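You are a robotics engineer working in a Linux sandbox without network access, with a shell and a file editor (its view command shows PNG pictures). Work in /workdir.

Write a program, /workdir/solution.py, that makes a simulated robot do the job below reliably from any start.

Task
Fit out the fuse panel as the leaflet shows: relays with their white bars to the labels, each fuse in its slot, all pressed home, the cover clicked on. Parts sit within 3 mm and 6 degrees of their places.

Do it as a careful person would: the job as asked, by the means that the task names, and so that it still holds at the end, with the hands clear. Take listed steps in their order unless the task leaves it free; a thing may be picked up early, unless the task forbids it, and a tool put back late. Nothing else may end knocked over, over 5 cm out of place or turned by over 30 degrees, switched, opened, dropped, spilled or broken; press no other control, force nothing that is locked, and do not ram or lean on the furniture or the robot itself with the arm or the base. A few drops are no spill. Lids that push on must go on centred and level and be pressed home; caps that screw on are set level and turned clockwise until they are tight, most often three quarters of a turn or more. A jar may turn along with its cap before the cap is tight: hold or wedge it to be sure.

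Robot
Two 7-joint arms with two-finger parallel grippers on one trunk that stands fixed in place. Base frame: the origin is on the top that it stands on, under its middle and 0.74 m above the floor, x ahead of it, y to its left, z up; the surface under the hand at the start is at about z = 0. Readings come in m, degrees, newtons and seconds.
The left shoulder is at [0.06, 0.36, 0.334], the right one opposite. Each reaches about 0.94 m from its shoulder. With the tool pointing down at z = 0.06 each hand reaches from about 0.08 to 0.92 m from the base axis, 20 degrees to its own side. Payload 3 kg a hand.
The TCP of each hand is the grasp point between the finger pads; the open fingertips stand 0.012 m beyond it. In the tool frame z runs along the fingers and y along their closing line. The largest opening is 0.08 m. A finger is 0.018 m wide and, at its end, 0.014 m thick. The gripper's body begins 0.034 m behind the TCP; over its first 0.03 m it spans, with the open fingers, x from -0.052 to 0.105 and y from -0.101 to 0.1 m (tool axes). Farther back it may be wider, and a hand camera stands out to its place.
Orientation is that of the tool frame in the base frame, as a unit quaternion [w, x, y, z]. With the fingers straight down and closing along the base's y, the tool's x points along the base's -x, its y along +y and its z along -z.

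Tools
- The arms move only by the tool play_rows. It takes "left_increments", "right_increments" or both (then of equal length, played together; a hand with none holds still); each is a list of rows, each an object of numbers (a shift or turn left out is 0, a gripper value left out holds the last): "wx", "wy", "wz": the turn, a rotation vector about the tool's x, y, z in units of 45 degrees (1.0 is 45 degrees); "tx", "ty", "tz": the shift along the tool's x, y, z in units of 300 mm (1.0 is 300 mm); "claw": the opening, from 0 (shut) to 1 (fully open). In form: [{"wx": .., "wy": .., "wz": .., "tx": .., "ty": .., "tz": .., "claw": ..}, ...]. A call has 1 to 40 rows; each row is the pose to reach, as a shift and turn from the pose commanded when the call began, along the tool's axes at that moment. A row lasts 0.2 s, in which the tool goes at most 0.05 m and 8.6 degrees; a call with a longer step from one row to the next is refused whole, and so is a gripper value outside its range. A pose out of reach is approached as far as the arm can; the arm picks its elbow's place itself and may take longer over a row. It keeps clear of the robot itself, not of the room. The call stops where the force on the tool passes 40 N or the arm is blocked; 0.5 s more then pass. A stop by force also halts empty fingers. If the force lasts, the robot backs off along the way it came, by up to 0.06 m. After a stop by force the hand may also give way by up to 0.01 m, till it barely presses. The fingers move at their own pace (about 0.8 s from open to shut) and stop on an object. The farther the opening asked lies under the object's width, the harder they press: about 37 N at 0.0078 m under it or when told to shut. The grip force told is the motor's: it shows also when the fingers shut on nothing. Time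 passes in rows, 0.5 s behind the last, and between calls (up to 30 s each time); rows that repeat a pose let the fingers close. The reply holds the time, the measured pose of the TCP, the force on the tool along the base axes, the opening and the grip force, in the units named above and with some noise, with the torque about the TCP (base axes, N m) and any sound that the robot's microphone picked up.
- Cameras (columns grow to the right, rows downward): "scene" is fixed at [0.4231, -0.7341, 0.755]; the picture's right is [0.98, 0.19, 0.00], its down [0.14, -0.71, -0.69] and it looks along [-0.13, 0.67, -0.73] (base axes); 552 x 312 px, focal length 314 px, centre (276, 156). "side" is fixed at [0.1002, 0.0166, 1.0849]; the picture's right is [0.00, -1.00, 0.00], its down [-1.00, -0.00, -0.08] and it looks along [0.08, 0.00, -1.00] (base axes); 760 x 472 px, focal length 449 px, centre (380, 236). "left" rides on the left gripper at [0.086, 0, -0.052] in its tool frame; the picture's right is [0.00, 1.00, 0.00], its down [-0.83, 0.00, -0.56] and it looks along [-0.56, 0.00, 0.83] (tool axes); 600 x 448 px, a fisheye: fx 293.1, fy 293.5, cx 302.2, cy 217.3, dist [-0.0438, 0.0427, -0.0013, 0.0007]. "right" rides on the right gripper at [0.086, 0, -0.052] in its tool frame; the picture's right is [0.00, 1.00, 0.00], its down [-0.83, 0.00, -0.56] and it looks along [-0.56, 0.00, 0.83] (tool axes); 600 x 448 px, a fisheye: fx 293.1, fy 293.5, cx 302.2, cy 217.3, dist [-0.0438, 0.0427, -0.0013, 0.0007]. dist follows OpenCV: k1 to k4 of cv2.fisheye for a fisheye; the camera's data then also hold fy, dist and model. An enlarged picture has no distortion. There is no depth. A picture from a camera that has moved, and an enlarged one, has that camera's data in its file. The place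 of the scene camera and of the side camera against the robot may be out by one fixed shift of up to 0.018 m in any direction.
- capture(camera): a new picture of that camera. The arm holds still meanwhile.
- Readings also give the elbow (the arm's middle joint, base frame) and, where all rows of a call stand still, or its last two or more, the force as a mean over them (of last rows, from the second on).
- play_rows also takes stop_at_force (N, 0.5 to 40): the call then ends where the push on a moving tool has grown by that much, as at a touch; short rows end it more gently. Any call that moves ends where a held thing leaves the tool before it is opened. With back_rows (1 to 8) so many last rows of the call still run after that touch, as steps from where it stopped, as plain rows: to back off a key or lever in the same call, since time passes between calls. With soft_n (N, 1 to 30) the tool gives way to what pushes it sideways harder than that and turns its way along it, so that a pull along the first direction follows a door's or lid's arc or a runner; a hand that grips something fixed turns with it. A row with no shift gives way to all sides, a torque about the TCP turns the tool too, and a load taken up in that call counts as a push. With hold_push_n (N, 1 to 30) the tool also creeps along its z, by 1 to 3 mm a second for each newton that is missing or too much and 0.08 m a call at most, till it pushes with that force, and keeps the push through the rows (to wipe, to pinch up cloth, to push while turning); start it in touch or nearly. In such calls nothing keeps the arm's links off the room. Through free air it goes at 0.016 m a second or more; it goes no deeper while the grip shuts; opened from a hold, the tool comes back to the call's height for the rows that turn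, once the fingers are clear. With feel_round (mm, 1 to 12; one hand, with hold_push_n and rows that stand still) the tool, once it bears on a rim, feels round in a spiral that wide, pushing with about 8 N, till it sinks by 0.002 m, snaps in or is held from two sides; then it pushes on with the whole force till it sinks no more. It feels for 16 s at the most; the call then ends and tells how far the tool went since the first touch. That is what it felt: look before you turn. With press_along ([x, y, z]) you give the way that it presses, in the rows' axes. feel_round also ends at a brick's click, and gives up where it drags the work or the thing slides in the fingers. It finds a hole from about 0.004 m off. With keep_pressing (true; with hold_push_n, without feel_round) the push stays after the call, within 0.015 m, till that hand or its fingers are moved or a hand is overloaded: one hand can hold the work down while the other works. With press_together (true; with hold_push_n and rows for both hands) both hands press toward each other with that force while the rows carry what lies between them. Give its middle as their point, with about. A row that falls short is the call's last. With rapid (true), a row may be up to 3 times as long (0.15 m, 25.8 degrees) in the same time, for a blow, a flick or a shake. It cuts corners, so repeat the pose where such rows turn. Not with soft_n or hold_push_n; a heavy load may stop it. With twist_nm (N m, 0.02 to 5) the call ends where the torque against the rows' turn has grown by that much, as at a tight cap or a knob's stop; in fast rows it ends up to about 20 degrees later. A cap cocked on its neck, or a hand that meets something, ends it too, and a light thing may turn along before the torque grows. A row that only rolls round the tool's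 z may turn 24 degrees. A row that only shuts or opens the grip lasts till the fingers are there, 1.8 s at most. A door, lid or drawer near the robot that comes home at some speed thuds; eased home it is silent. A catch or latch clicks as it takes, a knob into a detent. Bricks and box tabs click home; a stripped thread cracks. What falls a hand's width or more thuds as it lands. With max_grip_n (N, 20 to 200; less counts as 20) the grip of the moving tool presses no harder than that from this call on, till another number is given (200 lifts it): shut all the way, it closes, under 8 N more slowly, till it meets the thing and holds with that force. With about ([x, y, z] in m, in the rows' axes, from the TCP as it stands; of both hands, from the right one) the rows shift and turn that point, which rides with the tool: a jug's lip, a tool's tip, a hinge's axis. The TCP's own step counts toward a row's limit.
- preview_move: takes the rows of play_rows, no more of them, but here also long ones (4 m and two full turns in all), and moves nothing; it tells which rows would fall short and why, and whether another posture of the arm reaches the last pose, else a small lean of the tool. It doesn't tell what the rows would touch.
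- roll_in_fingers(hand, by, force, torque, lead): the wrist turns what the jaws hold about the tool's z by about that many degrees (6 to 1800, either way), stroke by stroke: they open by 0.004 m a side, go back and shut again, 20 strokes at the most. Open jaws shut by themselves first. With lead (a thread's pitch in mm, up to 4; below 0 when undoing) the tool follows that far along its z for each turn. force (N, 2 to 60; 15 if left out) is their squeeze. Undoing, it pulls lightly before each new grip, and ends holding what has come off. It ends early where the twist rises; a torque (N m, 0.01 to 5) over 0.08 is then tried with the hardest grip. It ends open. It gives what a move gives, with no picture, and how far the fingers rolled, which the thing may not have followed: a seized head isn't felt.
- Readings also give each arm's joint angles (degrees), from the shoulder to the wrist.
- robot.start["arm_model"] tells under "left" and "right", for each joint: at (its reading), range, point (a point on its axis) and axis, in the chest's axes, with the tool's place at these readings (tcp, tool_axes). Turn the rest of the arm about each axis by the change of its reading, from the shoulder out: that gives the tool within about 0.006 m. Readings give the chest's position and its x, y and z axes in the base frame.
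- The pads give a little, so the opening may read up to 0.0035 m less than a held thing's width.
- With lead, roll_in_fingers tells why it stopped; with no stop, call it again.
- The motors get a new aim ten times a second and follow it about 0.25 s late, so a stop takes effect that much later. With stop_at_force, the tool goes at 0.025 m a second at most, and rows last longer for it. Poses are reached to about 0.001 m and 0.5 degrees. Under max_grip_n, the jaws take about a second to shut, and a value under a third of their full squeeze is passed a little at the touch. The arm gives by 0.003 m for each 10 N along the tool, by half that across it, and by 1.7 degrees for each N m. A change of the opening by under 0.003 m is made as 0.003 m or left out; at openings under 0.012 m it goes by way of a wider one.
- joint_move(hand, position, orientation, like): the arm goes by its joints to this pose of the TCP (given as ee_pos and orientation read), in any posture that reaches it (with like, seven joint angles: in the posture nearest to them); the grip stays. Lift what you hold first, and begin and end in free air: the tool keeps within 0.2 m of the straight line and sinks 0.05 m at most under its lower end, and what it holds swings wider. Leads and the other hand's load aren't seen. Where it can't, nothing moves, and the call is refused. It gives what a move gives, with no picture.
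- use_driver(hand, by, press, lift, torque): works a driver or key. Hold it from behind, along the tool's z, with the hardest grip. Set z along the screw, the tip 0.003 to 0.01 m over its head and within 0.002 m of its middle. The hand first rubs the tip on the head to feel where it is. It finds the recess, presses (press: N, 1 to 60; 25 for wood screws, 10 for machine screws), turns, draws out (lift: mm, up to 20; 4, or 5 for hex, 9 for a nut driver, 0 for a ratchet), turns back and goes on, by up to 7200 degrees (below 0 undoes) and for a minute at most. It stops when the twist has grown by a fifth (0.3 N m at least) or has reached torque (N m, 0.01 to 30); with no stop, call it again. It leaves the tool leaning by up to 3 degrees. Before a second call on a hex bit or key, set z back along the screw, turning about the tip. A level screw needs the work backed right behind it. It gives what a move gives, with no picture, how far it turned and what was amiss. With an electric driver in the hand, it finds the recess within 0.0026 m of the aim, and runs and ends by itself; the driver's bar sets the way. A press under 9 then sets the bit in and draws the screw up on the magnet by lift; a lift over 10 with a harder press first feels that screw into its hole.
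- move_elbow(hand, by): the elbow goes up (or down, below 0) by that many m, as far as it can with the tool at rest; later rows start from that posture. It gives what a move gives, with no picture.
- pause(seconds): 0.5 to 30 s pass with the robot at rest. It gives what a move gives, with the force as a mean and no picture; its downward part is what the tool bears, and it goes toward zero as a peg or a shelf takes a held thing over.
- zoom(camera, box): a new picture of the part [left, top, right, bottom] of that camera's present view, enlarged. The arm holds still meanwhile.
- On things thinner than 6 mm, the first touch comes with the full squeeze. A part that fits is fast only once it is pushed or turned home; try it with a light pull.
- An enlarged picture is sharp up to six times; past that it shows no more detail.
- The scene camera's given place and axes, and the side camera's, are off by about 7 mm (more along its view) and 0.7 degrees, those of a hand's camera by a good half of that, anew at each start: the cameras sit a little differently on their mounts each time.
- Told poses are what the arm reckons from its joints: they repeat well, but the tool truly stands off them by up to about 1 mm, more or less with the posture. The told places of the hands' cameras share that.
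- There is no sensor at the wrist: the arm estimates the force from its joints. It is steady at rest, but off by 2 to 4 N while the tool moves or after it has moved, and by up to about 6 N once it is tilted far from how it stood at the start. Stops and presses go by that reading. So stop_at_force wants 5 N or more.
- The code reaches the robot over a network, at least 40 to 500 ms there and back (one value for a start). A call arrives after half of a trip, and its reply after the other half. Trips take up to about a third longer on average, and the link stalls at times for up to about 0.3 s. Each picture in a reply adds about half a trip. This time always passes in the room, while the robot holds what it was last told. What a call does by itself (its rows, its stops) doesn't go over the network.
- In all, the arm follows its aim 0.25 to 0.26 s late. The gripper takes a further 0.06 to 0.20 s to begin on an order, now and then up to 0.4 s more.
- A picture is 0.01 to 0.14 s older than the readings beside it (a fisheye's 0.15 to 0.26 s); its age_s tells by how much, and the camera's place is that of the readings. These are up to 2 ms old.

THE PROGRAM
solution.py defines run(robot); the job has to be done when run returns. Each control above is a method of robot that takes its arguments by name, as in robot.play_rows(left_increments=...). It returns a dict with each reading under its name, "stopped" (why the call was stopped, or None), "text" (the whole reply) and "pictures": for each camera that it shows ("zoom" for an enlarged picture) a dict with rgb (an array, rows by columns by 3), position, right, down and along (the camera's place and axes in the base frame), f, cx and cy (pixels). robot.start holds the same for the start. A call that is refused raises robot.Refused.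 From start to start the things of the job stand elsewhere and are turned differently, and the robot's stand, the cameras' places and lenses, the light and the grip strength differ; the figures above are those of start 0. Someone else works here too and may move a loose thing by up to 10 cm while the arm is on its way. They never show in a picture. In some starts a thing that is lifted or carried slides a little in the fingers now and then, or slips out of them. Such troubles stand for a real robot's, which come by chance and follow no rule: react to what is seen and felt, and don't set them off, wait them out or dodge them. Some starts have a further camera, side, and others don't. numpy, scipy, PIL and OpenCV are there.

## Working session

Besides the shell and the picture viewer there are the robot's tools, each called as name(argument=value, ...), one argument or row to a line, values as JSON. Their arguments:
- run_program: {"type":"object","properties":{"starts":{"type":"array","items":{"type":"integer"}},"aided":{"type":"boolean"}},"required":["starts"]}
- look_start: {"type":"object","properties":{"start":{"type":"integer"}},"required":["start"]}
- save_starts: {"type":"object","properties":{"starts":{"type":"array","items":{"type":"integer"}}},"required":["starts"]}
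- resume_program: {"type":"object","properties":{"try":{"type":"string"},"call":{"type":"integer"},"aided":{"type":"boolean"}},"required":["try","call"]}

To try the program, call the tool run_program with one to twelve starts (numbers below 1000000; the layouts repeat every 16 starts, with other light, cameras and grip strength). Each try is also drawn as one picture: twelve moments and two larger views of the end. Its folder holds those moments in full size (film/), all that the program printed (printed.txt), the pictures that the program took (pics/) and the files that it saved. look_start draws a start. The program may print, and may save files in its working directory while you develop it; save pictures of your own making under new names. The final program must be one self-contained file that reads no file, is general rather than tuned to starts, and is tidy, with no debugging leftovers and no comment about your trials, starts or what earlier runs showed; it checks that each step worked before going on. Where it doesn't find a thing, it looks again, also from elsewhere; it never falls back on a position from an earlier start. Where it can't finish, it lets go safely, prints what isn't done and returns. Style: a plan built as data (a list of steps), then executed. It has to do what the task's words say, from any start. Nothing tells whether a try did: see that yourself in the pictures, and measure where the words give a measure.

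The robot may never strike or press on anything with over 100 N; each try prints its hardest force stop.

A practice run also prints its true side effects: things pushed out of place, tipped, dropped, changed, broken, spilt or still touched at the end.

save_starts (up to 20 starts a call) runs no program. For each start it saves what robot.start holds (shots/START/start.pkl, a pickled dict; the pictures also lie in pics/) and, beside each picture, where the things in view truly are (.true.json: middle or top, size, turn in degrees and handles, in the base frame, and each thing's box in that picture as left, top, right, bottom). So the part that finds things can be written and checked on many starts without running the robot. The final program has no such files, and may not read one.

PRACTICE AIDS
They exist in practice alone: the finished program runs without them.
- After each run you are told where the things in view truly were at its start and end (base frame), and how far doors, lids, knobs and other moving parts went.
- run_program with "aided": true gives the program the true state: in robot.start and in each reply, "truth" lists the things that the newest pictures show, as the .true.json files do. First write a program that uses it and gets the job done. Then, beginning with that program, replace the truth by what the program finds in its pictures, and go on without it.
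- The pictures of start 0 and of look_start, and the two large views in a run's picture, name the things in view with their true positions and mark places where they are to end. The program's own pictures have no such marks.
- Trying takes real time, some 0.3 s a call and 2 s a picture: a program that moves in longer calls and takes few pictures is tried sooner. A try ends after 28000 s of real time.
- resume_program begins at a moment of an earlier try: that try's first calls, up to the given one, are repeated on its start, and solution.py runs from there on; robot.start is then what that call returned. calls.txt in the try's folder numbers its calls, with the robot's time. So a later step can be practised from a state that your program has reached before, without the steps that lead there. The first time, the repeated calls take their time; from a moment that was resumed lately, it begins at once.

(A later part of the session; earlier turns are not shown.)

run_program(
  starts=[64,66,67,68,70,71,72,73,74,75,77,78],
)

```text
start 64: the program ran to its end; ended at 1310 s after 696 calls; force stops 0; side effects: none; picture: runs/024_start64/film.png
truly, at the start (base frame, m): blue fuse middle [0.168, -0.083, 0.004], turned 174.0 degrees; green fuse middle [0.199, 0.115, 0.004], turned 119.0 degrees; yellow fuse middle [0.499, 0.202, 0.004], turned -14.0 degrees; red fuse middle [0.158, 0.213, 0.004], turned -62.0 degrees; orange fuse middle [0.458, -0.006, 0.004], turned 40.0 degrees; yellow fuse middle [0.451, 0.263, 0.004], turned -114.0 degrees; blue fuse middle [0.495, 0.139, 0.004], turned 134.0 degrees; green fuse middle [0.4, 0.056, 0.004], turned 0.0 degrees; grey relay middle [0.285, 0.352, 0.014], turned -101.0 degrees; grey relay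 middle [0.208, -0.145, 0.014], turned 11.0 degrees; brown relay middle [0.212, 0.049, 0.014], turned -169.0 degrees; clear fuse panel cover middle [0.287, -0.35, 0.03], turned 120.0 degrees; fuse panel leaflet middle [0.646, 0.052, 0.133], turned -94.0 degrees; wooden fuse holder middle [0.335, 0.18, 0.009], turned -90.0 degrees
truly, at the end (base frame, m): blue fuse middle [0.288, 0.01, 0.038], turned -90.0 degrees; green fuse middle [0.288, -0.013, 0.038], turned -90.0 degrees; yellow fuse middle [0.288, -0.105, 0.038], turned -90.0 degrees; red fuse middle [0.288, -0.059, 0.038], turned 90.0 degrees; orange fuse middle [0.288, -0.082, 0.038], turned -90.0 degrees; yellow fuse middle [0.288, -0.036, 0.038], turned -90.0 degrees; blue fuse middle [0.288, -0.127, 0.039], turned -90.0 degrees; green fuse middle [0.288, -0.151, 0.038], turned -90.0 degrees; grey relay middle [0.341, -0.01, 0.042], turned -90.0 degrees; grey relay middle [0.341, -0.07, 0.042], turned -90.0 degrees; brown relay middle [0.341, -0.131, 0.042], turned -91.0 degrees; clear fuse panel cover middle [0.31, -0.07, 0.055], turned 90.0 degrees; red filter cover middle [0.28, 0.62, 0.052], turned -90.0 degrees; blue-band camshaft middle [0.276, -0.858, 0.031], turned -90.0 degrees; red-band camshaft middle [0.204, -0.858, 0.031], turned -90.0 degrees
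fit the grey relay: the grey relay is not in the right hand
fit the green fuse: the green fuse is not in the right hand
fit the orange fuse: the orange fuse isn't where it was
fit the red fuse: the red fuse is not in the left hand
fit the red fuse: the fingers were stopped short of the red fuse
fit the red fuse: the fingers were stopped short of the red fuse
fit the red fuse: the fingers were stopped short of the red fuse
fit the red fuse: the fingers were stopped short of the red fuse
The panel is fitted out and closed.
real 2382

start 66: the program ran to its end; ended at 1062 s after 603 calls; force stops 0; side effects: none; picture: runs/024_start66/film.png
truly, at the start (base frame, m): blue fuse middle [0.342, 0.209, 0.004], turned -171.0 degrees; green fuse middle [0.148, -0.139, 0.004], turned -132.0 degrees; yellow fuse middle [0.331, -0.03, 0.004], turned 105.0 degrees; red fuse middle [0.514, -0.077, 0.004], turned -14.0 degrees; orange fuse middle [0.189, -0.275, 0.004], turned 33.0 degrees; yellow fuse middle [0.393, -0.056, 0.004], turned -162.0 degrees; blue fuse middle [0.474, -0.174, 0.004], turned 48.0 degrees; green fuse middle [0.131, 0.004, 0.004], turned 150.0 degrees; grey relay middle [0.155, -0.206, 0.014], turned -82.0 degrees; grey relay middle [0.489, 0.113, 0.014], turned -151.0 degrees; brown relay middle [0.511, 0.235, 0.014], turned 136.0 degrees; clear fuse panel cover middle [0.295, -0.557, 0.03], turned 36.0 degrees; fuse panel leaflet middle [0.66, -0.116, 0.133], turned -93.0 degrees; wooden fuse holder middle [0.335, 0.08, 0.009], turned -90.0 degrees; green scrap tray middle [0.32, 0.375, 0.018], turned -90.0 degrees; dirty paper filter middle [0.415, 0.51, 0.028], turned -90.0 degrees
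truly, at the end (base frame, m): blue fuse middle [0.288, -0.228, 0.038], turned -90.0 degrees; green fuse middle [0.288, -0.25, 0.038], turned 90.0 degrees; yellow fuse middle [0.288, -0.135, 0.038], turned -90.0 degrees; red fuse middle [0.288, -0.159, 0.038], turned -90.0 degrees; orange fuse middle [0.288, -0.182, 0.038], turned -90.0 degrees; yellow fuse middle [0.288, -0.204, 0.038], turned -90.0 degrees; blue fuse middle [0.288, -0.089, 0.039], turned -90.0 degrees; green fuse middle [0.288, -0.113, 0.038], turned -90.0 degrees; grey relay middle [0.341, -0.11, 0.042], turned -90.0 degrees; grey relay middle [0.341, -0.17, 0.042], turned -90.0 degrees; brown relay middle [0.341, -0.23, 0.042], turned -91.0 degrees; clear fuse panel cover middle [0.31, -0.17, 0.055], turned 90.0 degrees; new paper filter middle [0.285, 0.8, 0.028], turned -90.0 degrees
fit the green fuse: the green fuse is not in the left hand
The panel is fitted out and closed.
real 2060

start 67: the program ran to its end; ended at 1111 s after 657 calls; force stops 4, the hardest at 48 N; side effects: none; picture: runs/024_start67/film.png
truly, at the start (base frame, m): blue fuse middle [0.191, -0.047, 0.004], turned -92.0 degrees; green fuse middle [0.44, -0.263, 0.004], turned 15.0 degrees; yellow fuse middle [0.486, -0.047, 0.004], turned -7.0 degrees; red fuse middle [0.307, 0.138, 0.004], turned -100.0 degrees; orange fuse middle [0.5, 0.031, 0.004], turned -179.0 degrees; yellow fuse middle [0.518, -0.156, 0.004], turned -168.0 degrees; blue fuse middle [0.199, -0.139, 0.004], turned 152.0 degrees; green fuse middle [0.452, -0.152, 0.004], turned -160.0 degrees; grey relay middle [0.135, 0.101, 0.014], turned 39.0 degrees; grey relay middle [0.489, 0.103, 0.014], turned 85.0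 degrees; brown relay middle [0.44, -0.207, 0.014], turned 162.0 degrees; clear fuse panel cover middle [0.35, -0.561, 0.03], turned 118.0 degrees; fuse panel leaflet middle [0.658, -0.268, 0.133], turned -89.0 degrees; wooden fuse holder middle [0.335, -0.02, 0.009], turned -90.0 degrees; green scrap tray middle [0.32, 0.275, 0.018], turned -90.0 degrees; dirty paper filter middle [0.415, 0.41, 0.028], turned -90.0 degrees
truly, at the end (base frame, m): blue fuse middle [0.288, -0.19, 0.038], turned -90.0 degrees; green fuse middle [0.288, -0.351, 0.039], turned -90.0 degrees; yellow fuse middle [0.288, -0.236, 0.038], turned -90.0 degrees; red fuse middle [0.288, -0.258, 0.038], turned -90.0 degrees; orange fuse middle [0.288, -0.282, 0.038], turned -90.0 degrees; yellow fuse middle [0.288, -0.304, 0.038], turned -90.0 degrees; blue fuse middle [0.288, -0.327, 0.038], turned -90.0 degrees; green fuse middle [0.288, -0.212, 0.038], turned -90.0 degrees; grey relay middle [0.341, -0.27, 0.042], turned -90.0 degrees; grey relay middle [0.341, -0.21, 0.042], turned -90.0 degrees; brown relay middle [0.341, -0.33, 0.042], turned -90.0 degrees; clear fuse panel cover middle [0.31, -0.27, 0.055], turned -90.0 degrees; yellow foam sleeve middle [0.275, 0.805, 0.026], turned -90.0 degrees; new paper filter middle [0.285, 0.7, 0.028], turned -90.0 degrees
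fit the yellow fuse: the yellow fuse is not in the right hand
The panel is fitted out and closed.
real 2119

start 68: the program ran to its end; ended at 1295 s after 592 calls; force stops 1, the hardest at 50 N; side effects: none; picture: runs/024_start68/film.png
truly, at the start (base frame, m): blue fuse middle [0.254, 0.208, 0.004], turned -148.0 degrees; green fuse middle [0.514, 0.164, 0.004], turned -112.0 degrees; yellow fuse middle [0.407, 0.203, 0.004], turned -2.0 degrees; red fuse middle [0.143, -0.078, 0.004], turned 41.0 degrees; orange fuse middle [0.327, 0.228, 0.004], turned -27.0 degrees; yellow fuse middle [0.079, -0.093, 0.004], turned -111.0 degrees; blue fuse middle [0.127, 0.065, 0.004], turned 33.0 degrees; green fuse middle [0.511, -0.041, 0.004], turned -82.0 degrees; grey relay middle [0.178, -0.235, 0.014], turned -24.0 degrees; grey relay middle [0.423, -0.039, 0.014], turned -77.0 degrees; brown relay middle [0.464, -0.115, 0.014], turned 5.0 degrees; clear fuse panel cover middle [0.351, -0.53, 0.03], turned -140.0 degrees; fuse panel leaflet middle [0.649, -0.167, 0.133], turned -92.0 degrees; wooden fuse holder middle [0.335, 0.08, 0.009], turned -90.0 degrees; green scrap tray middle [0.32, 0.375, 0.018], turned -90.0 degrees; dirty paper filter middle [0.415, 0.51, 0.028], turned -90.0 degrees
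truly, at the end (base frame, m): blue fuse middle [0.288, -0.227, 0.038], turned -90.0 degrees; green fuse middle [0.288, -0.25, 0.038], turned -90.0 degrees; yellow fuse middle [0.288, -0.204, 0.038], turned -90.0 degrees; red fuse middle [0.288, -0.158, 0.038], turned -90.0 degrees; orange fuse middle [0.288, -0.181, 0.038], turned -90.0 degrees; yellow fuse middle [0.288, -0.135, 0.038], turned -90.0 degrees; blue fuse middle [0.288, -0.089, 0.038], turned -90.0 degrees; green fuse middle [0.288, -0.113, 0.038], turned -90.0 degrees; grey relay middle [0.341, -0.11, 0.042], turned -90.0 degrees; grey relay middle [0.341, -0.17, 0.042], turned -90.0 degrees; brown relay middle [0.341, -0.23, 0.042], turned -90.0 degrees; clear fuse panel cover middle [0.31, -0.17, 0.055], turned -90.0 degrees; new paper filter middle [0.285, 0.8, 0.028], turned -90.0 degrees
fit the brown relay: the brown relay is not in the right hand
The panel is fitted out and closed.
real 2381

start 70: the program ran to its end; ended at 1274 s after 679 calls; force stops 1, the hardest at 54 N; side effects: none; picture: runs/024_start70/film.png
truly, at the start (base frame, m): blue fuse middle [0.107, -0.176, 0.004], turned -17.0 degrees; green fuse middle [0.165, -0.226, 0.004], turned -152.0 degrees; yellow fuse middle [0.399, -0.142, 0.004], turned -153.0 degrees; red fuse middle [0.488, -0.138, 0.004], turned -173.0 degrees; orange fuse middle [0.479, 0.108, 0.004], turned -160.0 degrees; yellow fuse middle [0.22, 0.162, 0.004], turned 127.0 degrees; blue fuse middle [0.314, 0.134, 0.004], turned -131.0 degrees; green fuse middle [0.505, -0.285, 0.004], turned 77.0 degrees; grey relay middle [0.421, -0.203, 0.014], turned -162.0 degrees; grey relay middle [0.484, -0.22, 0.014], turned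 -86.0 degrees; brown relay middle [0.484, -0.006, 0.014], turned -78.0 degrees; clear fuse panel cover middle [0.391, -0.583, 0.03], turned -144.0 degrees; fuse panel leaflet middle [0.649, -0.191, 0.133], turned -89.0 degrees; wooden fuse holder middle [0.335, -0.02, 0.009], turned -90.0 degrees
truly, at the end (base frame, m): blue fuse middle [0.288, -0.189, 0.038], turned -90.0 degrees; green fuse middle [0.288, -0.213, 0.038], turned -90.0 degrees; yellow fuse middle [0.288, -0.235, 0.038], turned -90.0 degrees; red fuse middle [0.288, -0.258, 0.039], turned -90.0 degrees; orange fuse middle [0.288, -0.282, 0.039], turned -90.0 degrees; yellow fuse middle [0.288, -0.304, 0.038], turned -90.0 degrees; blue fuse middle [0.288, -0.327, 0.038], turned -90.0 degrees; green fuse middle [0.288, -0.351, 0.038], turned -90.0 degrees; grey relay middle [0.341, -0.27, 0.042], turned -90.0 degrees; grey relay middle [0.341, -0.21, 0.042], turned -90.0 degrees; brown relay middle [0.341, -0.33, 0.042], turned -90.0 degrees; clear fuse panel cover middle [0.31, -0.27, 0.055], turned -90.0 degrees; yellow foam sleeve middle [0.275, 0.805, 0.026], turned -90.0 degrees; new paper filter middle [0.285, 0.7, 0.028], turned -90.0 degrees
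fit the grey relay: the grey relay is not in the right hand
fit the yellow fuse: the yellow fuse isn't where it was
The panel is fitted out and closed.
real 2410

start 71: the program ran to its end; ended at 1347 s after 685 calls; force stops 1, the hardest at 40 N; side effects: none; picture: runs/024_start71/film.png
truly, at the start (base frame, m): blue fuse middle [0.426, -0.159, 0.004], turned 169.0 degrees; green fuse middle [0.503, 0.157, 0.004], turned -71.0 degrees; yellow fuse middle [0.185, 0.129, 0.004], turned 117.0 degrees; red fuse middle [0.176, -0.141, 0.004], turned 13.0 degrees; orange fuse middle [0.342, 0.254, 0.004], turned 173.0 degrees; yellow fuse middle [0.31, 0.194, 0.004], turned -7.0 degrees; blue fuse middle [0.224, -0.06, 0.004], turned -138.0 degrees; green fuse middle [0.467, -0.036, 0.004], turned 69.0 degrees; grey relay middle [0.492, 0.048, 0.014], turned 100.0 degrees; grey relay middle [0.572, 0.137, 0.014], turned 45.0 degrees; brown relay middle [0.088, 0.089, 0.014], turned -44.0 degrees; clear fuse panel cover middle [0.306, -0.491, 0.03], turned -93.0 degrees; fuse panel leaflet middle [0.64, -0.147, 0.133], turned -88.0 degrees; wooden fuse holder middle [0.335, 0.08, 0.009], turned -90.0 degrees
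truly, at the end (base frame, m): blue fuse middle [0.288, -0.089, 0.038], turned -90.0 degrees; green fuse middle [0.288, -0.25, 0.038], turned 90.0 degrees; yellow fuse middle [0.288, -0.205, 0.038], turned -90.0 degrees; red fuse middle [0.288, -0.158, 0.038], turned -90.0 degrees; orange fuse middle [0.288, -0.182, 0.039], turned -90.0 degrees; yellow fuse middle [0.288, -0.136, 0.038], turned -90.0 degrees; blue fuse middle [0.288, -0.228, 0.038], turned -90.0 degrees; green fuse middle [0.288, -0.112, 0.038], turned -90.0 degrees; grey relay middle [0.341, -0.17, 0.042], turned -90.0 degrees; grey relay middle [0.341, -0.11, 0.042], turned -90.0 degrees; brown relay middle [0.341, -0.23, 0.042], turned -90.0 degrees; clear fuse panel cover middle [0.31, -0.17, 0.055], turned 90.0 degrees; new paper filter middle [0.285, 0.8, 0.028], turned -90.0 degrees
fit the grey relay: the grey relay is not in the left hand
fit the grey relay: the grey relay is not in the left hand
fit the green fuse: the green fuse isn't where it was
fit the orange fuse: the orange fuse is not in the right hand
The panel is fitted out and closed.
real 2484

start 72: the program ran to its end; ended at 1087 s after 659 calls; force stops 0; side effects: none; picture: runs/024_start72/film.png
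truly, at the start (base frame, m): blue fuse middle [0.381, 0.427, 0.004], turned 76.0 degrees; green fuse middle [0.262, 0.155, 0.004], turned -30.0 degrees; yellow fuse middle [0.47, 0.252, 0.004], turned -94.0 degrees; red fuse middle [0.351, -0.158, 0.004], turned -97.0 degrees; orange fuse middle [0.448, 0.053, 0.004], turned -122.0 degrees; yellow fuse middle [0.16, 0.17, 0.004], turned -148.0 degrees; blue fuse middle [0.259, 0.427, 0.004], turned 69.0 degrees; green fuse middle [0.151, -0.024, 0.004], turned 106.0 degrees; grey relay middle [0.208, 0.066, 0.014], turned 86.0 degrees; grey relay middle [0.469, 0.195, 0.014], turned -19.0 degrees; brown relay middle [0.427, 0.124, 0.014], turned -165.0 degrees; clear fuse panel cover middle [0.179, -0.175, 0.03], turned -19.0 degrees; fuse panel leaflet middle [0.647, 0.106, 0.133], turned -86.0 degrees; green scrap tray middle [0.32, 0.575, 0.018], turned -90.0 degrees; dirty paper filter middle [0.415, 0.71, 0.028], turned -90.0 degrees; red filter cover middle [0.28, 0.72, 0.052], turned -90.0 degrees
truly, at the end (base frame, m): blue fuse middle [0.288, -0.028, 0.038], turned -90.0 degrees; green fuse middle [0.288, 0.087, 0.038], turned -90.0 degrees; yellow fuse middle [0.288, 0.064, 0.038], turned -90.0 degrees; red fuse middle [0.288, 0.041, 0.038], turned -90.0 degrees; orange fuse middle [0.288, 0.018, 0.038], turned -90.0 degrees; yellow fuse middle [0.288, -0.005, 0.038], turned -90.0 degrees; blue fuse middle [0.288, 0.11, 0.038], turned -90.0 degrees; green fuse middle [0.288, -0.051, 0.038], turned -90.0 degrees; grey relay middle [0.341, 0.09, 0.042], turned -90.0 degrees; grey relay middle [0.341, 0.03, 0.042], turned -90.0 degrees; brown relay middle [0.341, -0.03, 0.042], turned -90.0 degrees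; clear fuse panel cover middle [0.31, 0.03, 0.055], turned -90.0 degrees; red filter cover middle [0.28, 0.72, 0.052], turned -90.0 degrees; blue-band camshaft middle [0.276, -0.758, 0.031], turned -90.0 degrees; red-band camshaft middle [0.204, -0.758, 0.031], turned -90.0 degrees; wooden cam rest middle [0.24, -0.75, 0.016], turned -90.0 degrees
fit the green fuse: the fingers were stopped short of the green fuse
The panel is fitted out and closed.
real 2200

start 73: the program ran to its end; ended at 1140 s after 600 calls; force stops 1, the hardest at 40 N; side effects: none; picture: runs/024_start73/film.png
truly, at the start (base frame, m): blue fuse middle [0.404, -0.074, 0.004], turned 87.0 degrees; green fuse middle [0.44, -0.148, 0.004], turned 75.0 degrees; yellow fuse middle [0.23, -0.076, 0.004], turned -174.0 degrees; red fuse middle [0.088, 0.151, 0.004], turned -143.0 degrees; orange fuse middle [0.171, 0.219, 0.004], turned 179.0 degrees; yellow fuse middle [0.204, 0.114, 0.004], turned 113.0 degrees; blue fuse middle [0.204, -0.014, 0.004], turned -120.0 degrees; green fuse middle [0.188, -0.236, 0.004], turned -126.0 degrees; grey relay middle [0.513, 0.08, 0.014], turned -97.0 degrees; grey relay middle [0.189, -0.18, 0.014], turned 142.0 degrees; brown relay middle [0.185, 0.048, 0.014], turned -101.0 degrees; clear fuse panel cover middle [0.334, -0.44, 0.03], turned 21.0 degrees; fuse panel leaflet middle [0.632, -0.192, 0.133], turned -83.0 degrees; wooden fuse holder middle [0.335, 0.08, 0.009], turned -90.0 degrees
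truly, at the end (base frame, m): blue fuse middle [0.288, -0.09, 0.038], turned -90.0 degrees; green fuse middle [0.288, -0.251, 0.039], turned -90.0 degrees; yellow fuse middle [0.288, -0.135, 0.038], turned -90.0 degrees; red fuse middle [0.288, -0.159, 0.038], turned -90.0 degrees; orange fuse middle [0.288, -0.182, 0.038], turned -90.0 degrees; yellow fuse middle [0.288, -0.205, 0.038], turned -90.0 degrees; blue fuse middle [0.288, -0.228, 0.038], turned -90.0 degrees; green fuse middle [0.288, -0.113, 0.038], turned -90.0 degrees; grey relay middle [0.341, -0.17, 0.042], turned -90.0 degrees; grey relay middle [0.341, -0.11, 0.042], turned -90.0 degrees; brown relay middle [0.341, -0.23, 0.042], turned -91.0 degrees; clear fuse panel cover middle [0.31, -0.17, 0.055], turned 90.0 degrees; new paper filter middle [0.285, 0.8, 0.028], turned -90.0 degrees
fit the blue fuse: the fingers were stopped short of the blue fuse
The panel is fitted out and closed.
real 2198

start 74: the program ran to its end; ended at 1762 s after 924 calls; force stops 4, the hardest at 44 N; side effects: none; picture: runs/024_start74/film.png
truly, at the start (base frame, m): blue fuse middle [0.105, -0.169, 0.004], turned 81.0 degrees; green fuse middle [0.347, 0.116, 0.004], turned -177.0 degrees; yellow fuse middle [0.182, -0.187, 0.004], turned 128.0 degrees; red fuse middle [0.092, 0.102, 0.004], turned -156.0 degrees; orange fuse middle [0.525, 0.091, 0.004], turned 114.0 degrees; yellow fuse middle [0.43, -0.171, 0.004], turned -34.0 degrees; blue fuse middle [0.141, -0.107, 0.004], turned -57.0 degrees; green fuse middle [0.451, -0.328, 0.004], turned 5.0 degrees; grey relay middle [0.08, -0.226, 0.014], turned -41.0 degrees; grey relay middle [0.449, 0.0, 0.014], turned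 107.0 degrees; brown relay middle [0.399, 0.013, 0.014], turned -96.0 degrees; clear fuse panel cover middle [0.203, -0.605, 0.03], turned -58.0 degrees; fuse panel leaflet middle [0.605, -0.194, 0.133], turned -96.0 degrees; wooden fuse holder middle [0.285, -0.02, 0.009], turned -90.0 degrees
truly, at the end (base frame, m): blue fuse middle [0.238, -0.328, 0.038], turned 90.0 degrees; green fuse middle [0.238, -0.213, 0.038], turned -90.0 degrees; yellow fuse middle [0.238, -0.236, 0.038], turned -90.0 degrees; red fuse middle [0.238, -0.259, 0.038], turned -90.0 degrees; orange fuse middle [0.238, -0.281, 0.038], turned 90.0 degrees; yellow fuse middle [0.238, -0.305, 0.038], turned 90.0 degrees; blue fuse middle [0.238, -0.189, 0.038], turned -90.0 degrees; green fuse middle [0.238, -0.35, 0.043], turned 90.0 degrees; grey relay middle [0.291, -0.21, 0.042], turned -90.0 degrees; grey relay middle [0.291, -0.27, 0.042], turned -90.0 degrees; brown relay middle [0.291, -0.331, 0.042], turned -90.0 degrees; clear fuse panel cover middle [0.26, -0.27, 0.055], turned 90.0 degrees; new paper filter middle [0.235, 0.7, 0.028], turned -90.0 degrees; yellow foam sleeve middle [0.225, 0.805, 0.026], turned -90.0 degrees
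fit the yellow fuse: the yellow fuse has slid too far in the left hand
The panel is fitted out and closed.
real 2908

start 75: the program ran to its end; ended at 1323 s after 609 calls; force stops 2, the hardest at 44 N; side effects: none; picture: runs/024_start75/film.png
truly, at the start (base frame, m): blue fuse middle [0.182, -0.245, 0.004], turned 150.0 degrees; green fuse middle [0.448, -0.175, 0.004], turned -77.0 degrees; yellow fuse middle [0.226, 0.129, 0.004], turned 111.0 degrees; red fuse middle [0.196, -0.135, 0.004], turned -7.0 degrees; orange fuse middle [0.498, -0.075, 0.004], turned -159.0 degrees; yellow fuse middle [0.3, 0.148, 0.004], turned -48.0 degrees; blue fuse middle [0.058, -0.116, 0.004], turned 169.0 degrees; green fuse middle [0.387, 0.114, 0.004], turned 136.0 degrees; grey relay middle [0.165, 0.123, 0.014], turned 157.0 degrees; grey relay middle [0.2, 0.063, 0.014], turned 53.0 degrees; brown relay middle [0.49, -0.249, 0.014], turned -134.0 degrees; clear fuse panel cover middle [0.347, -0.486, 0.03], turned -17.0 degrees; fuse panel leaflet middle [0.651, -0.177, 0.133], turned -95.0 degrees; wooden fuse holder middle [0.335, -0.02, 0.009], turned -90.0 degrees
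truly, at the end (base frame, m): blue fuse middle [0.288, -0.328, 0.038], turned -90.0 degrees; green fuse middle [0.288, -0.213, 0.039], turned -90.0 degrees; yellow fuse middle [0.288, -0.305, 0.038], turned -90.0 degrees; red fuse middle [0.288, -0.259, 0.038], turned -90.0 degrees; orange fuse middle [0.288, -0.282, 0.038], turned -90.0 degrees; yellow fuse middle [0.288, -0.235, 0.038], turned -90.0 degrees; blue fuse middle [0.288, -0.19, 0.038], turned -90.0 degrees; green fuse middle [0.288, -0.35, 0.038], turned -90.0 degrees; grey relay middle [0.341, -0.21, 0.042], turned -90.0 degrees; grey relay middle [0.341, -0.27, 0.042], turned -90.0 degrees; brown relay middle [0.341, -0.33, 0.042], turned -90.0 degrees; clear fuse panel cover middle [0.31, -0.27, 0.055], turned 90.0 degrees; yellow foam sleeve middle [0.275, 0.805, 0.026], turned -90.0 degrees; new paper filter middle [0.285, 0.7, 0.028], turned -90.0 degrees
The panel is fitted out and closed.
real 2472

start 77: the program ran to its end; ended at 1381 s after 695 calls; force stops 3, the hardest at 42 N; side effects: none; picture: runs/024_start77/film.png
truly, at the start (base frame, m): blue fuse middle [0.246, -0.032, 0.004], turned -178.0 degrees; green fuse middle [0.485, 0.2, 0.004], turned 17.0 degrees; yellow fuse middle [0.116, 0.193, 0.004], turned -163.0 degrees; red fuse middle [0.468, -0.023, 0.004], turned -51.0 degrees; orange fuse middle [0.189, 0.062, 0.004], turned -86.0 degrees; yellow fuse middle [0.117, 0.025, 0.004], turned -36.0 degrees; blue fuse middle [0.175, 0.129, 0.004], turned 76.0 degrees; green fuse middle [0.44, -0.09, 0.004], turned 95.0 degrees; grey relay middle [0.154, -0.172, 0.014], turned 163.0 degrees; grey relay middle [0.473, 0.052, 0.014], turned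 98.0 degrees; brown relay middle [0.171, -0.082, 0.014], turned -106.0 degrees; clear fuse panel cover middle [0.307, -0.454, 0.03], turned 133.0 degrees; wooden fuse holder middle [0.335, 0.08, 0.009], turned -90.0 degrees; green scrap tray middle [0.32, 0.375, 0.018], turned -90.0 degrees; fuse panel leaflet middle [0.607, -0.051, 0.133], turned -91.0 degrees; dirty paper filter middle [0.415, 0.51, 0.028], turned -90.0 degrees
truly, at the end (base frame, m): blue fuse middle [0.288, -0.089, 0.038], turned -90.0 degrees; green fuse middle [0.288, -0.113, 0.038], turned -90.0 degrees; yellow fuse middle [0.288, -0.135, 0.038], turned -90.0 degrees; red fuse middle [0.288, -0.159, 0.038], turned -90.0 degrees; orange fuse middle [0.288, -0.181, 0.038], turned -90.0 degrees; yellow fuse middle [0.288, -0.204, 0.038], turned -90.0 degrees; blue fuse middle [0.288, -0.227, 0.038], turned -90.0 degrees; green fuse middle [0.288, -0.25, 0.038], turned -90.0 degrees; grey relay middle [0.341, -0.17, 0.042], turned -90.0 degrees; grey relay middle [0.341, -0.11, 0.042], turned -90.0 degrees; brown relay middle [0.341, -0.23, 0.042], turned -91.0 degrees; clear fuse panel cover middle [0.31, -0.17, 0.055], turned -90.0 degrees; new paper filter middle [0.285, 0.8, 0.028], turned -90.0 degrees
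fit the blue fuse: the blue fuse didn't go into its slot
fit the blue fuse: the slot can't be made out
The panel is fitted out and closed.
real 2519

start 78: the program ran to its end; ended at 1284 s after 670 calls; force stops 1, the hardest at 40 N; side effects: none; picture: runs/024_start78/film.png
truly, at the start (base frame, m): blue fuse middle [0.462, -0.179, 0.004], turned 176.0 degrees; green fuse middle [0.119, -0.092, 0.004], turned 133.0 degrees; yellow fuse middle [0.193, 0.141, 0.004], turned -38.0 degrees; red fuse middle [0.476, 0.051, 0.004], turned -54.0 degrees; orange fuse middle [0.408, 0.199, 0.004], turned -129.0 degrees; yellow fuse middle [0.188, -0.008, 0.004], turned -157.0 degrees; blue fuse middle [0.462, -0.079, 0.004], turned -174.0 degrees; green fuse middle [0.189, -0.234, 0.004], turned 19.0 degrees; grey relay middle [0.457, -0.019, 0.014], turned 77.0 degrees; grey relay middle [0.113, 0.191, 0.014], turned 2.0 degrees; brown relay middle [0.325, 0.255, 0.014], turned -153.0 degrees; clear fuse panel cover middle [0.405, -0.478, 0.03], turned -178.0 degrees; fuse panel leaflet middle [0.619, -0.177, 0.133], turned -91.0 degrees; green scrap tray middle [0.32, 0.375, 0.018], turned -90.0 degrees; wooden fuse holder middle [0.335, 0.08, 0.009], turned -90.0 degrees; dirty paper filter middle [0.415, 0.51, 0.028], turned -90.0 degrees
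truly, at the end (base frame, m): blue fuse middle [0.288, -0.228, 0.038], turned -90.0 degrees; green fuse middle [0.288, -0.113, 0.038], turned -90.0 degrees; yellow fuse middle [0.288, -0.205, 0.038], turned -90.0 degrees; red fuse middle [0.288, -0.159, 0.038], turned -90.0 degrees; orange fuse middle [0.288, -0.182, 0.038], turned -90.0 degrees; yellow fuse middle [0.288, -0.136, 0.038], turned -90.0 degrees; blue fuse middle [0.288, -0.09, 0.038], turned -90.0 degrees; green fuse middle [0.288, -0.251, 0.038], turned -90.0 degrees; grey relay middle [0.341, -0.17, 0.042], turned -90.0 degrees; grey relay middle [0.341, -0.11, 0.042], turned -90.0 degrees; brown relay middle [0.341, -0.23, 0.042], turned -90.0 degrees; clear fuse panel cover middle [0.31, -0.17, 0.055], turned -90.0 degrees; new paper filter middle [0.285, 0.8, 0.028], turned -90.0 degrees
fit the red fuse: the red fuse is not in the left hand
The panel is fitted out and closed.
real 2389
```

```bash
cd /workdir; awk '/step fit the green fuse/{c++} c==1' runs/024_start74/log.txt | sed -n '1,75p' | grep -v -E "identify|hover|picked|direct|restage|posture" | cut -c1-170
```

```text
 616.5 c284 step fit the green fuse
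 680.8 c315 #48 in_hand ((0.8849), [-0.27 0.92 0.68 -0.20 0.05 -0.20])
 690.2 c320 #49 taker ((0.9417), [-0.98 -1.57 -3.30 -0.18 -1.13 0.35])
 694.5 c322 took (0.008, [-2.00 -1.30 2.00], [-1.00 1.20 -1.70])
 704.1 c326 refused joint_move was refused: it found no way there; nothing moved
 707.3 c328 refused joint_move was refused: it found no way there; nothing moved
 710.1 c329 refused joint_move was refused: it found no way there; nothing moved
 711.7 c330 refused joint_move was refused: it found no way there; nothing moved
 711.7 c330 refused joint_move was refused: it found no way there; nothing moved
 713.9 c332 refused joint_move was refused: it found no way there; nothing moved
 715.4 c333 refused joint_move was refused: it found no way there; nothing moved
 716.7 c334 refused joint_move was refused: it found no way there; nothing moved
 721.7 c339 #50 in_hand ((0.9234), [0.46 0.04 -3.45 -0.36 3.38 -0.11])
 721.7 c340 #51 panel (0.9596, [-0.71 -0.51 0.27 -0.07 0.18 -0.01])
 727.0 c342 entry ([-0.20 -0.10], 0.003258, [-0.40 1.00 5.90], None)
 731.4 c346 #52 in_slot (0.8322, [-2.50 -0.87 4.68 0.24 -0.08 0.02])
 740.8 c351 push ([-2.80 5.00 25.20], 0.006, 0, None)
 742.6 c352 push ([-3.60 5.60 30.30], 0.0059, 0, None)
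 744.6 c353 push ([-4.50 9.90 37.20], 0.006, 0, None)
 748.8 c355 push ([-1.80 6.70 25.20], 0.0056, 0, None)
 750.3 c356 push ([-2.60 9.00 30.70], 0.0055, 0, None)
 752.1 c357 push ([-3.20 10.70 38.70], 0.0052, 0, None)
 755.9 c360 #53 in_slot (0.8217, [-1.42 -0.73 1.70 0.16 0.08 -0.04])
 755.9 c360 step fit the blue fuse
 782.0 c372 refused joint_move was refused: it found no way there; nothing moved
 786.1 c374 refused joint_move was refused: it found no way there; nothing moved
 792.2 c378 #55 in_hand ((0.7028, 0.8741), [-0.46 4.36 -0.15 -3.55 -0.11 -0.11])
 808.1 c385 #56 taker ((0.9142), [0.44 -1.17 -2.89 -0.36 0.14 0.47])
 812.3 c387 took (0.008, [-2.10 -0.20 -0.70], [-0.40 1.20 -1.60])
 826.1 c394 refused joint_move was refused: it found no way there; nothing moved
 829.0 c396 refused joint_move was refused: it found no way there; nothing moved
 830.9 c397 refused joint_move was refused: it found no way there; nothing moved
 832.5 c398 refused joint_move was refused: it found no way there; nothing moved
 832.5 c398 refused joint_move was refused: it found no way there; nothing moved
 834.5 c400 refused joint_move was refused: it found no way there; nothing moved
 835.9 c401 refused joint_move was refused: it found no way there; nothing moved
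 837.1 c402 refused joint_move was refused: it found no way there; nothing moved
 840.7 c406 #57 in_hand ((0.8984), [-0.18 0.34 -2.81 0.84 1.23 -0.16])
 840.7 c407 #58 panel (0.9604, [-0.58 -0.83 0.21 -0.23 0.12 0.17])
 847.5 c410 entry ([0.61 -0.16], 0.003324, [-1.70 2.70 5.30], None)
 852.1 c414 #59 in_slot (0.8138, [-1.30 -1.38 9.47 0.71 0.28 0.02])
 861.5 c419 push ([-1.30 6.00 27.30], 0.0058, 0, None)
 863.3 c420 push ([-3.60 8.40 32.90], 0.0057, 0, None)
 864.7 c421   play_rows stopped in row 4 (left hand): the force on the tool passed its limit at 42 N (the readings are from after the stop); the commanded pose is now the
 864.7 c421 push ([1.10 -1.00 0.70], 0.0058, 0, stopped in row 4 (left hand): the force on the tool passed its limit at 42 N (the readings are from after the stop); the c
 867.9 c423   play_rows heard: snap
 867.9 c423 push ([-1.10 3.40 17.70], 0.0013, 1, None)
 871.0 c425 step fit the yellow fuse
 924.0 c452 refused joint_move was refused: it found no way there; nothing moved
 928.2 c454 refused joint_move was refused: it found no way there; nothing moved
 930.6 c455 refused joint_move was refused: it found no way there; nothing moved
 935.2 c459 #63 in_hand ((0.9215), [-0.51 1.01 2.68 -0.04 -0.08 -0.17])
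 945.3 c464 #64 taker ((0.9427), [3.55 -1.55 -6.72 0.24 -1.17 0.16])
 949.9 c466 took (0.008, [-1.50 0.20 0.40], [-0.80 2.40 -2.00])
 961.5 c471 refused joint_move was refused: it found no way there; nothing moved
```

```bash
cd /workdir && for d in runs/024_start*; do echo "== $d"; grep -E -B1 "stopped in|stopped:|stopped after|joint_move stopped" $d/log.txt | grep -v "^--" | grep -v " push (.*stopped" | cut -c1-150; done
```

```text
== runs/024_start64
 283.8 c132   joint_move heard: thud
 283.8 c132   joint_move stopped (right hand): the held thing left the tool; the commanded pose is now the measured one
 458.9 c225 picked (right, 0.0282)
 460.3 c226   play_rows stopped in row 5 (right hand): the held thing left the tool; the commanded pose is now the measured one
 839.1 c437   joint_move heard: thud
 839.1 c437   joint_move stopped (left hand): the held thing left the tool; the commanded pose is now the measured one
== runs/024_start66
 873.5 c489 picked (left, 0.0284)
 877.4 c491   joint_move stopped (left hand): the held thing left the tool; the commanded pose is now the measured one
== runs/024_start67
 561.0 c302 picked (right, 0.0281)
 562.3 c303   play_rows stopped in row 4 (right hand): the held thing left the tool; the commanded pose is now the measured one
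 799.8 c444 push ([-6.50 9.90 34.60], 0.0049, 0, None)
 801.0 c445   play_rows stopped in row 3 (left hand): the force on the tool passed its limit at 43 N (the readings are from after the stop); the comma
 964.6 c541 push ([-5.70 6.40 32.60], 0.003061, 0, None)
 965.8 c542   play_rows stopped in row 4 (left hand): the force on the tool passed its limit at 43 N (the readings are from after the stop); the comma
 981.4 c553 push ([-5.60 9.40 35.40], 0.0053, 0, None)
 982.5 c554   play_rows stopped in row 3 (left hand): the force on the tool passed its limit at 44 N (the readings are from after the stop); the comma
1101.0 c624   play_rows heard: snap
1101.0 c624   play_rows stopped in row 6 (right hand): the force on the tool passed its limit at 48 N (the readings are from after the stop); the comm
== runs/024_start68
1281.7 c584 entry ([0.32 -0.06], 0.00558, [1.20 2.00 -3.20], None)
1283.7 c585   play_rows stopped in row 6 (right hand): the force on the tool passed its limit at 50 N (the readings are from after the stop); the comm
== runs/024_start70
 273.0 c131 picked (right, 0.0281)
 274.5 c132   play_rows stopped in row 5 (right hand): the held thing left the tool; the commanded pose is now the measured one
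1263.0 c667   play_rows heard: snap
1263.0 c667   play_rows stopped in row 6 (right hand): the force on the tool passed its limit at 54 N (the readings are from after the stop); the comm
== runs/024_start71
 359.1 c150 picked (left, 0.0273)
 360.8 c151   play_rows stopped in row 6 (left hand): the held thing left the tool; the commanded pose is now the measured one
 398.9 c163   joint_move heard: thud
 398.9 c163   joint_move stopped (left hand): the held thing left the tool; the commanded pose is now the measured one
 859.1 c416   play_rows heard: thud
 859.1 c416   play_rows stopped in row 1 (right hand): the held thing left the tool; the commanded pose is now the measured one
1125.4 c553   play_rows heard: snap
1125.4 c553   play_rows stopped in row 9 (left hand): the force on the tool passed its limit at 40 N (the readings are from after the stop); the comma
== runs/024_start72
== runs/024_start73
 972.1 c520 #87 hover (0.9054, [1.08 0.29 1.73 -0.81 -0.02 -0.01])
 976.9 c522   play_rows stopped in row 14 (left hand): the force on the tool passed its limit at 40 N (the readings are from after the stop); the comm
== runs/024_start74
 320.7 c142 push ([-6.60 16.90 32.80], 0.0053, 0, None)
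 322.0 c143   play_rows stopped in row 3 (left hand): the force on the tool passed its limit at 41 N (the readings are from after the stop); the comma
 863.3 c420 push ([-3.60 8.40 32.90], 0.0057, 0, None)
 864.7 c421   play_rows stopped in row 4 (left hand): the force on the tool passed its limit at 42 N (the readings are from after the stop); the comma
1598.9 c786 push ([-3.80 9.00 32.60], 0.002997, 0, None)
1600.4 c787   play_rows stopped in row 4 (left hand): the force on the tool passed its limit at 41 N (the readings are from after the stop); the comma
1618.6 c798 push ([-4.80 10.00 35.80], 0.005, 0, None)
1619.9 c799   play_rows stopped in row 3 (left hand): the force on the tool passed its limit at 44 N (the readings are from after the stop); the comma
== runs/024_start75
 943.5 c423   play_rows heard: snap
 943.5 c423   play_rows stopped in row 9 (left hand): the force on the tool passed its limit at 40 N (the readings are from after the stop); the comma
1309.6 c597   play_rows heard: snap
1309.6 c597   play_rows stopped in row 6 (right hand): the force on the tool passed its limit at 44 N (the readings are from after the stop); the comm
== runs/024_start77
 285.0 c126   play_rows heard: snap
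 285.0 c126   play_rows stopped in row 8 (right hand): the force on the tool passed its limit at 42 N (the readings are from after the stop); the comm
 674.4 c326 push ([-3.40 11.40 35.50], 0.0051, 0, None)
 675.5 c327   play_rows stopped in row 3 (left hand): the force on the tool passed its limit at 42 N (the readings are from after the stop); the comma
1230.3 c605 push ([0.00 9.20 32.70], 0.003295, 0, None)
1231.4 c606   play_rows stopped in row 2 (left hand): the force on the tool passed its limit at 40 N (the readings are from after the stop); the comma
== runs/024_start78
 865.2 c442   joint_move heard: thud
 865.2 c442   joint_move stopped (left hand): the held thing left the tool; the commanded pose is now the measured one
1273.6 c663   play_rows heard: snap
1273.6 c663   play_rows stopped in row 4 (right hand): the force on the tool passed its limit at 40 N (the readings are from after the stop); the comm
```

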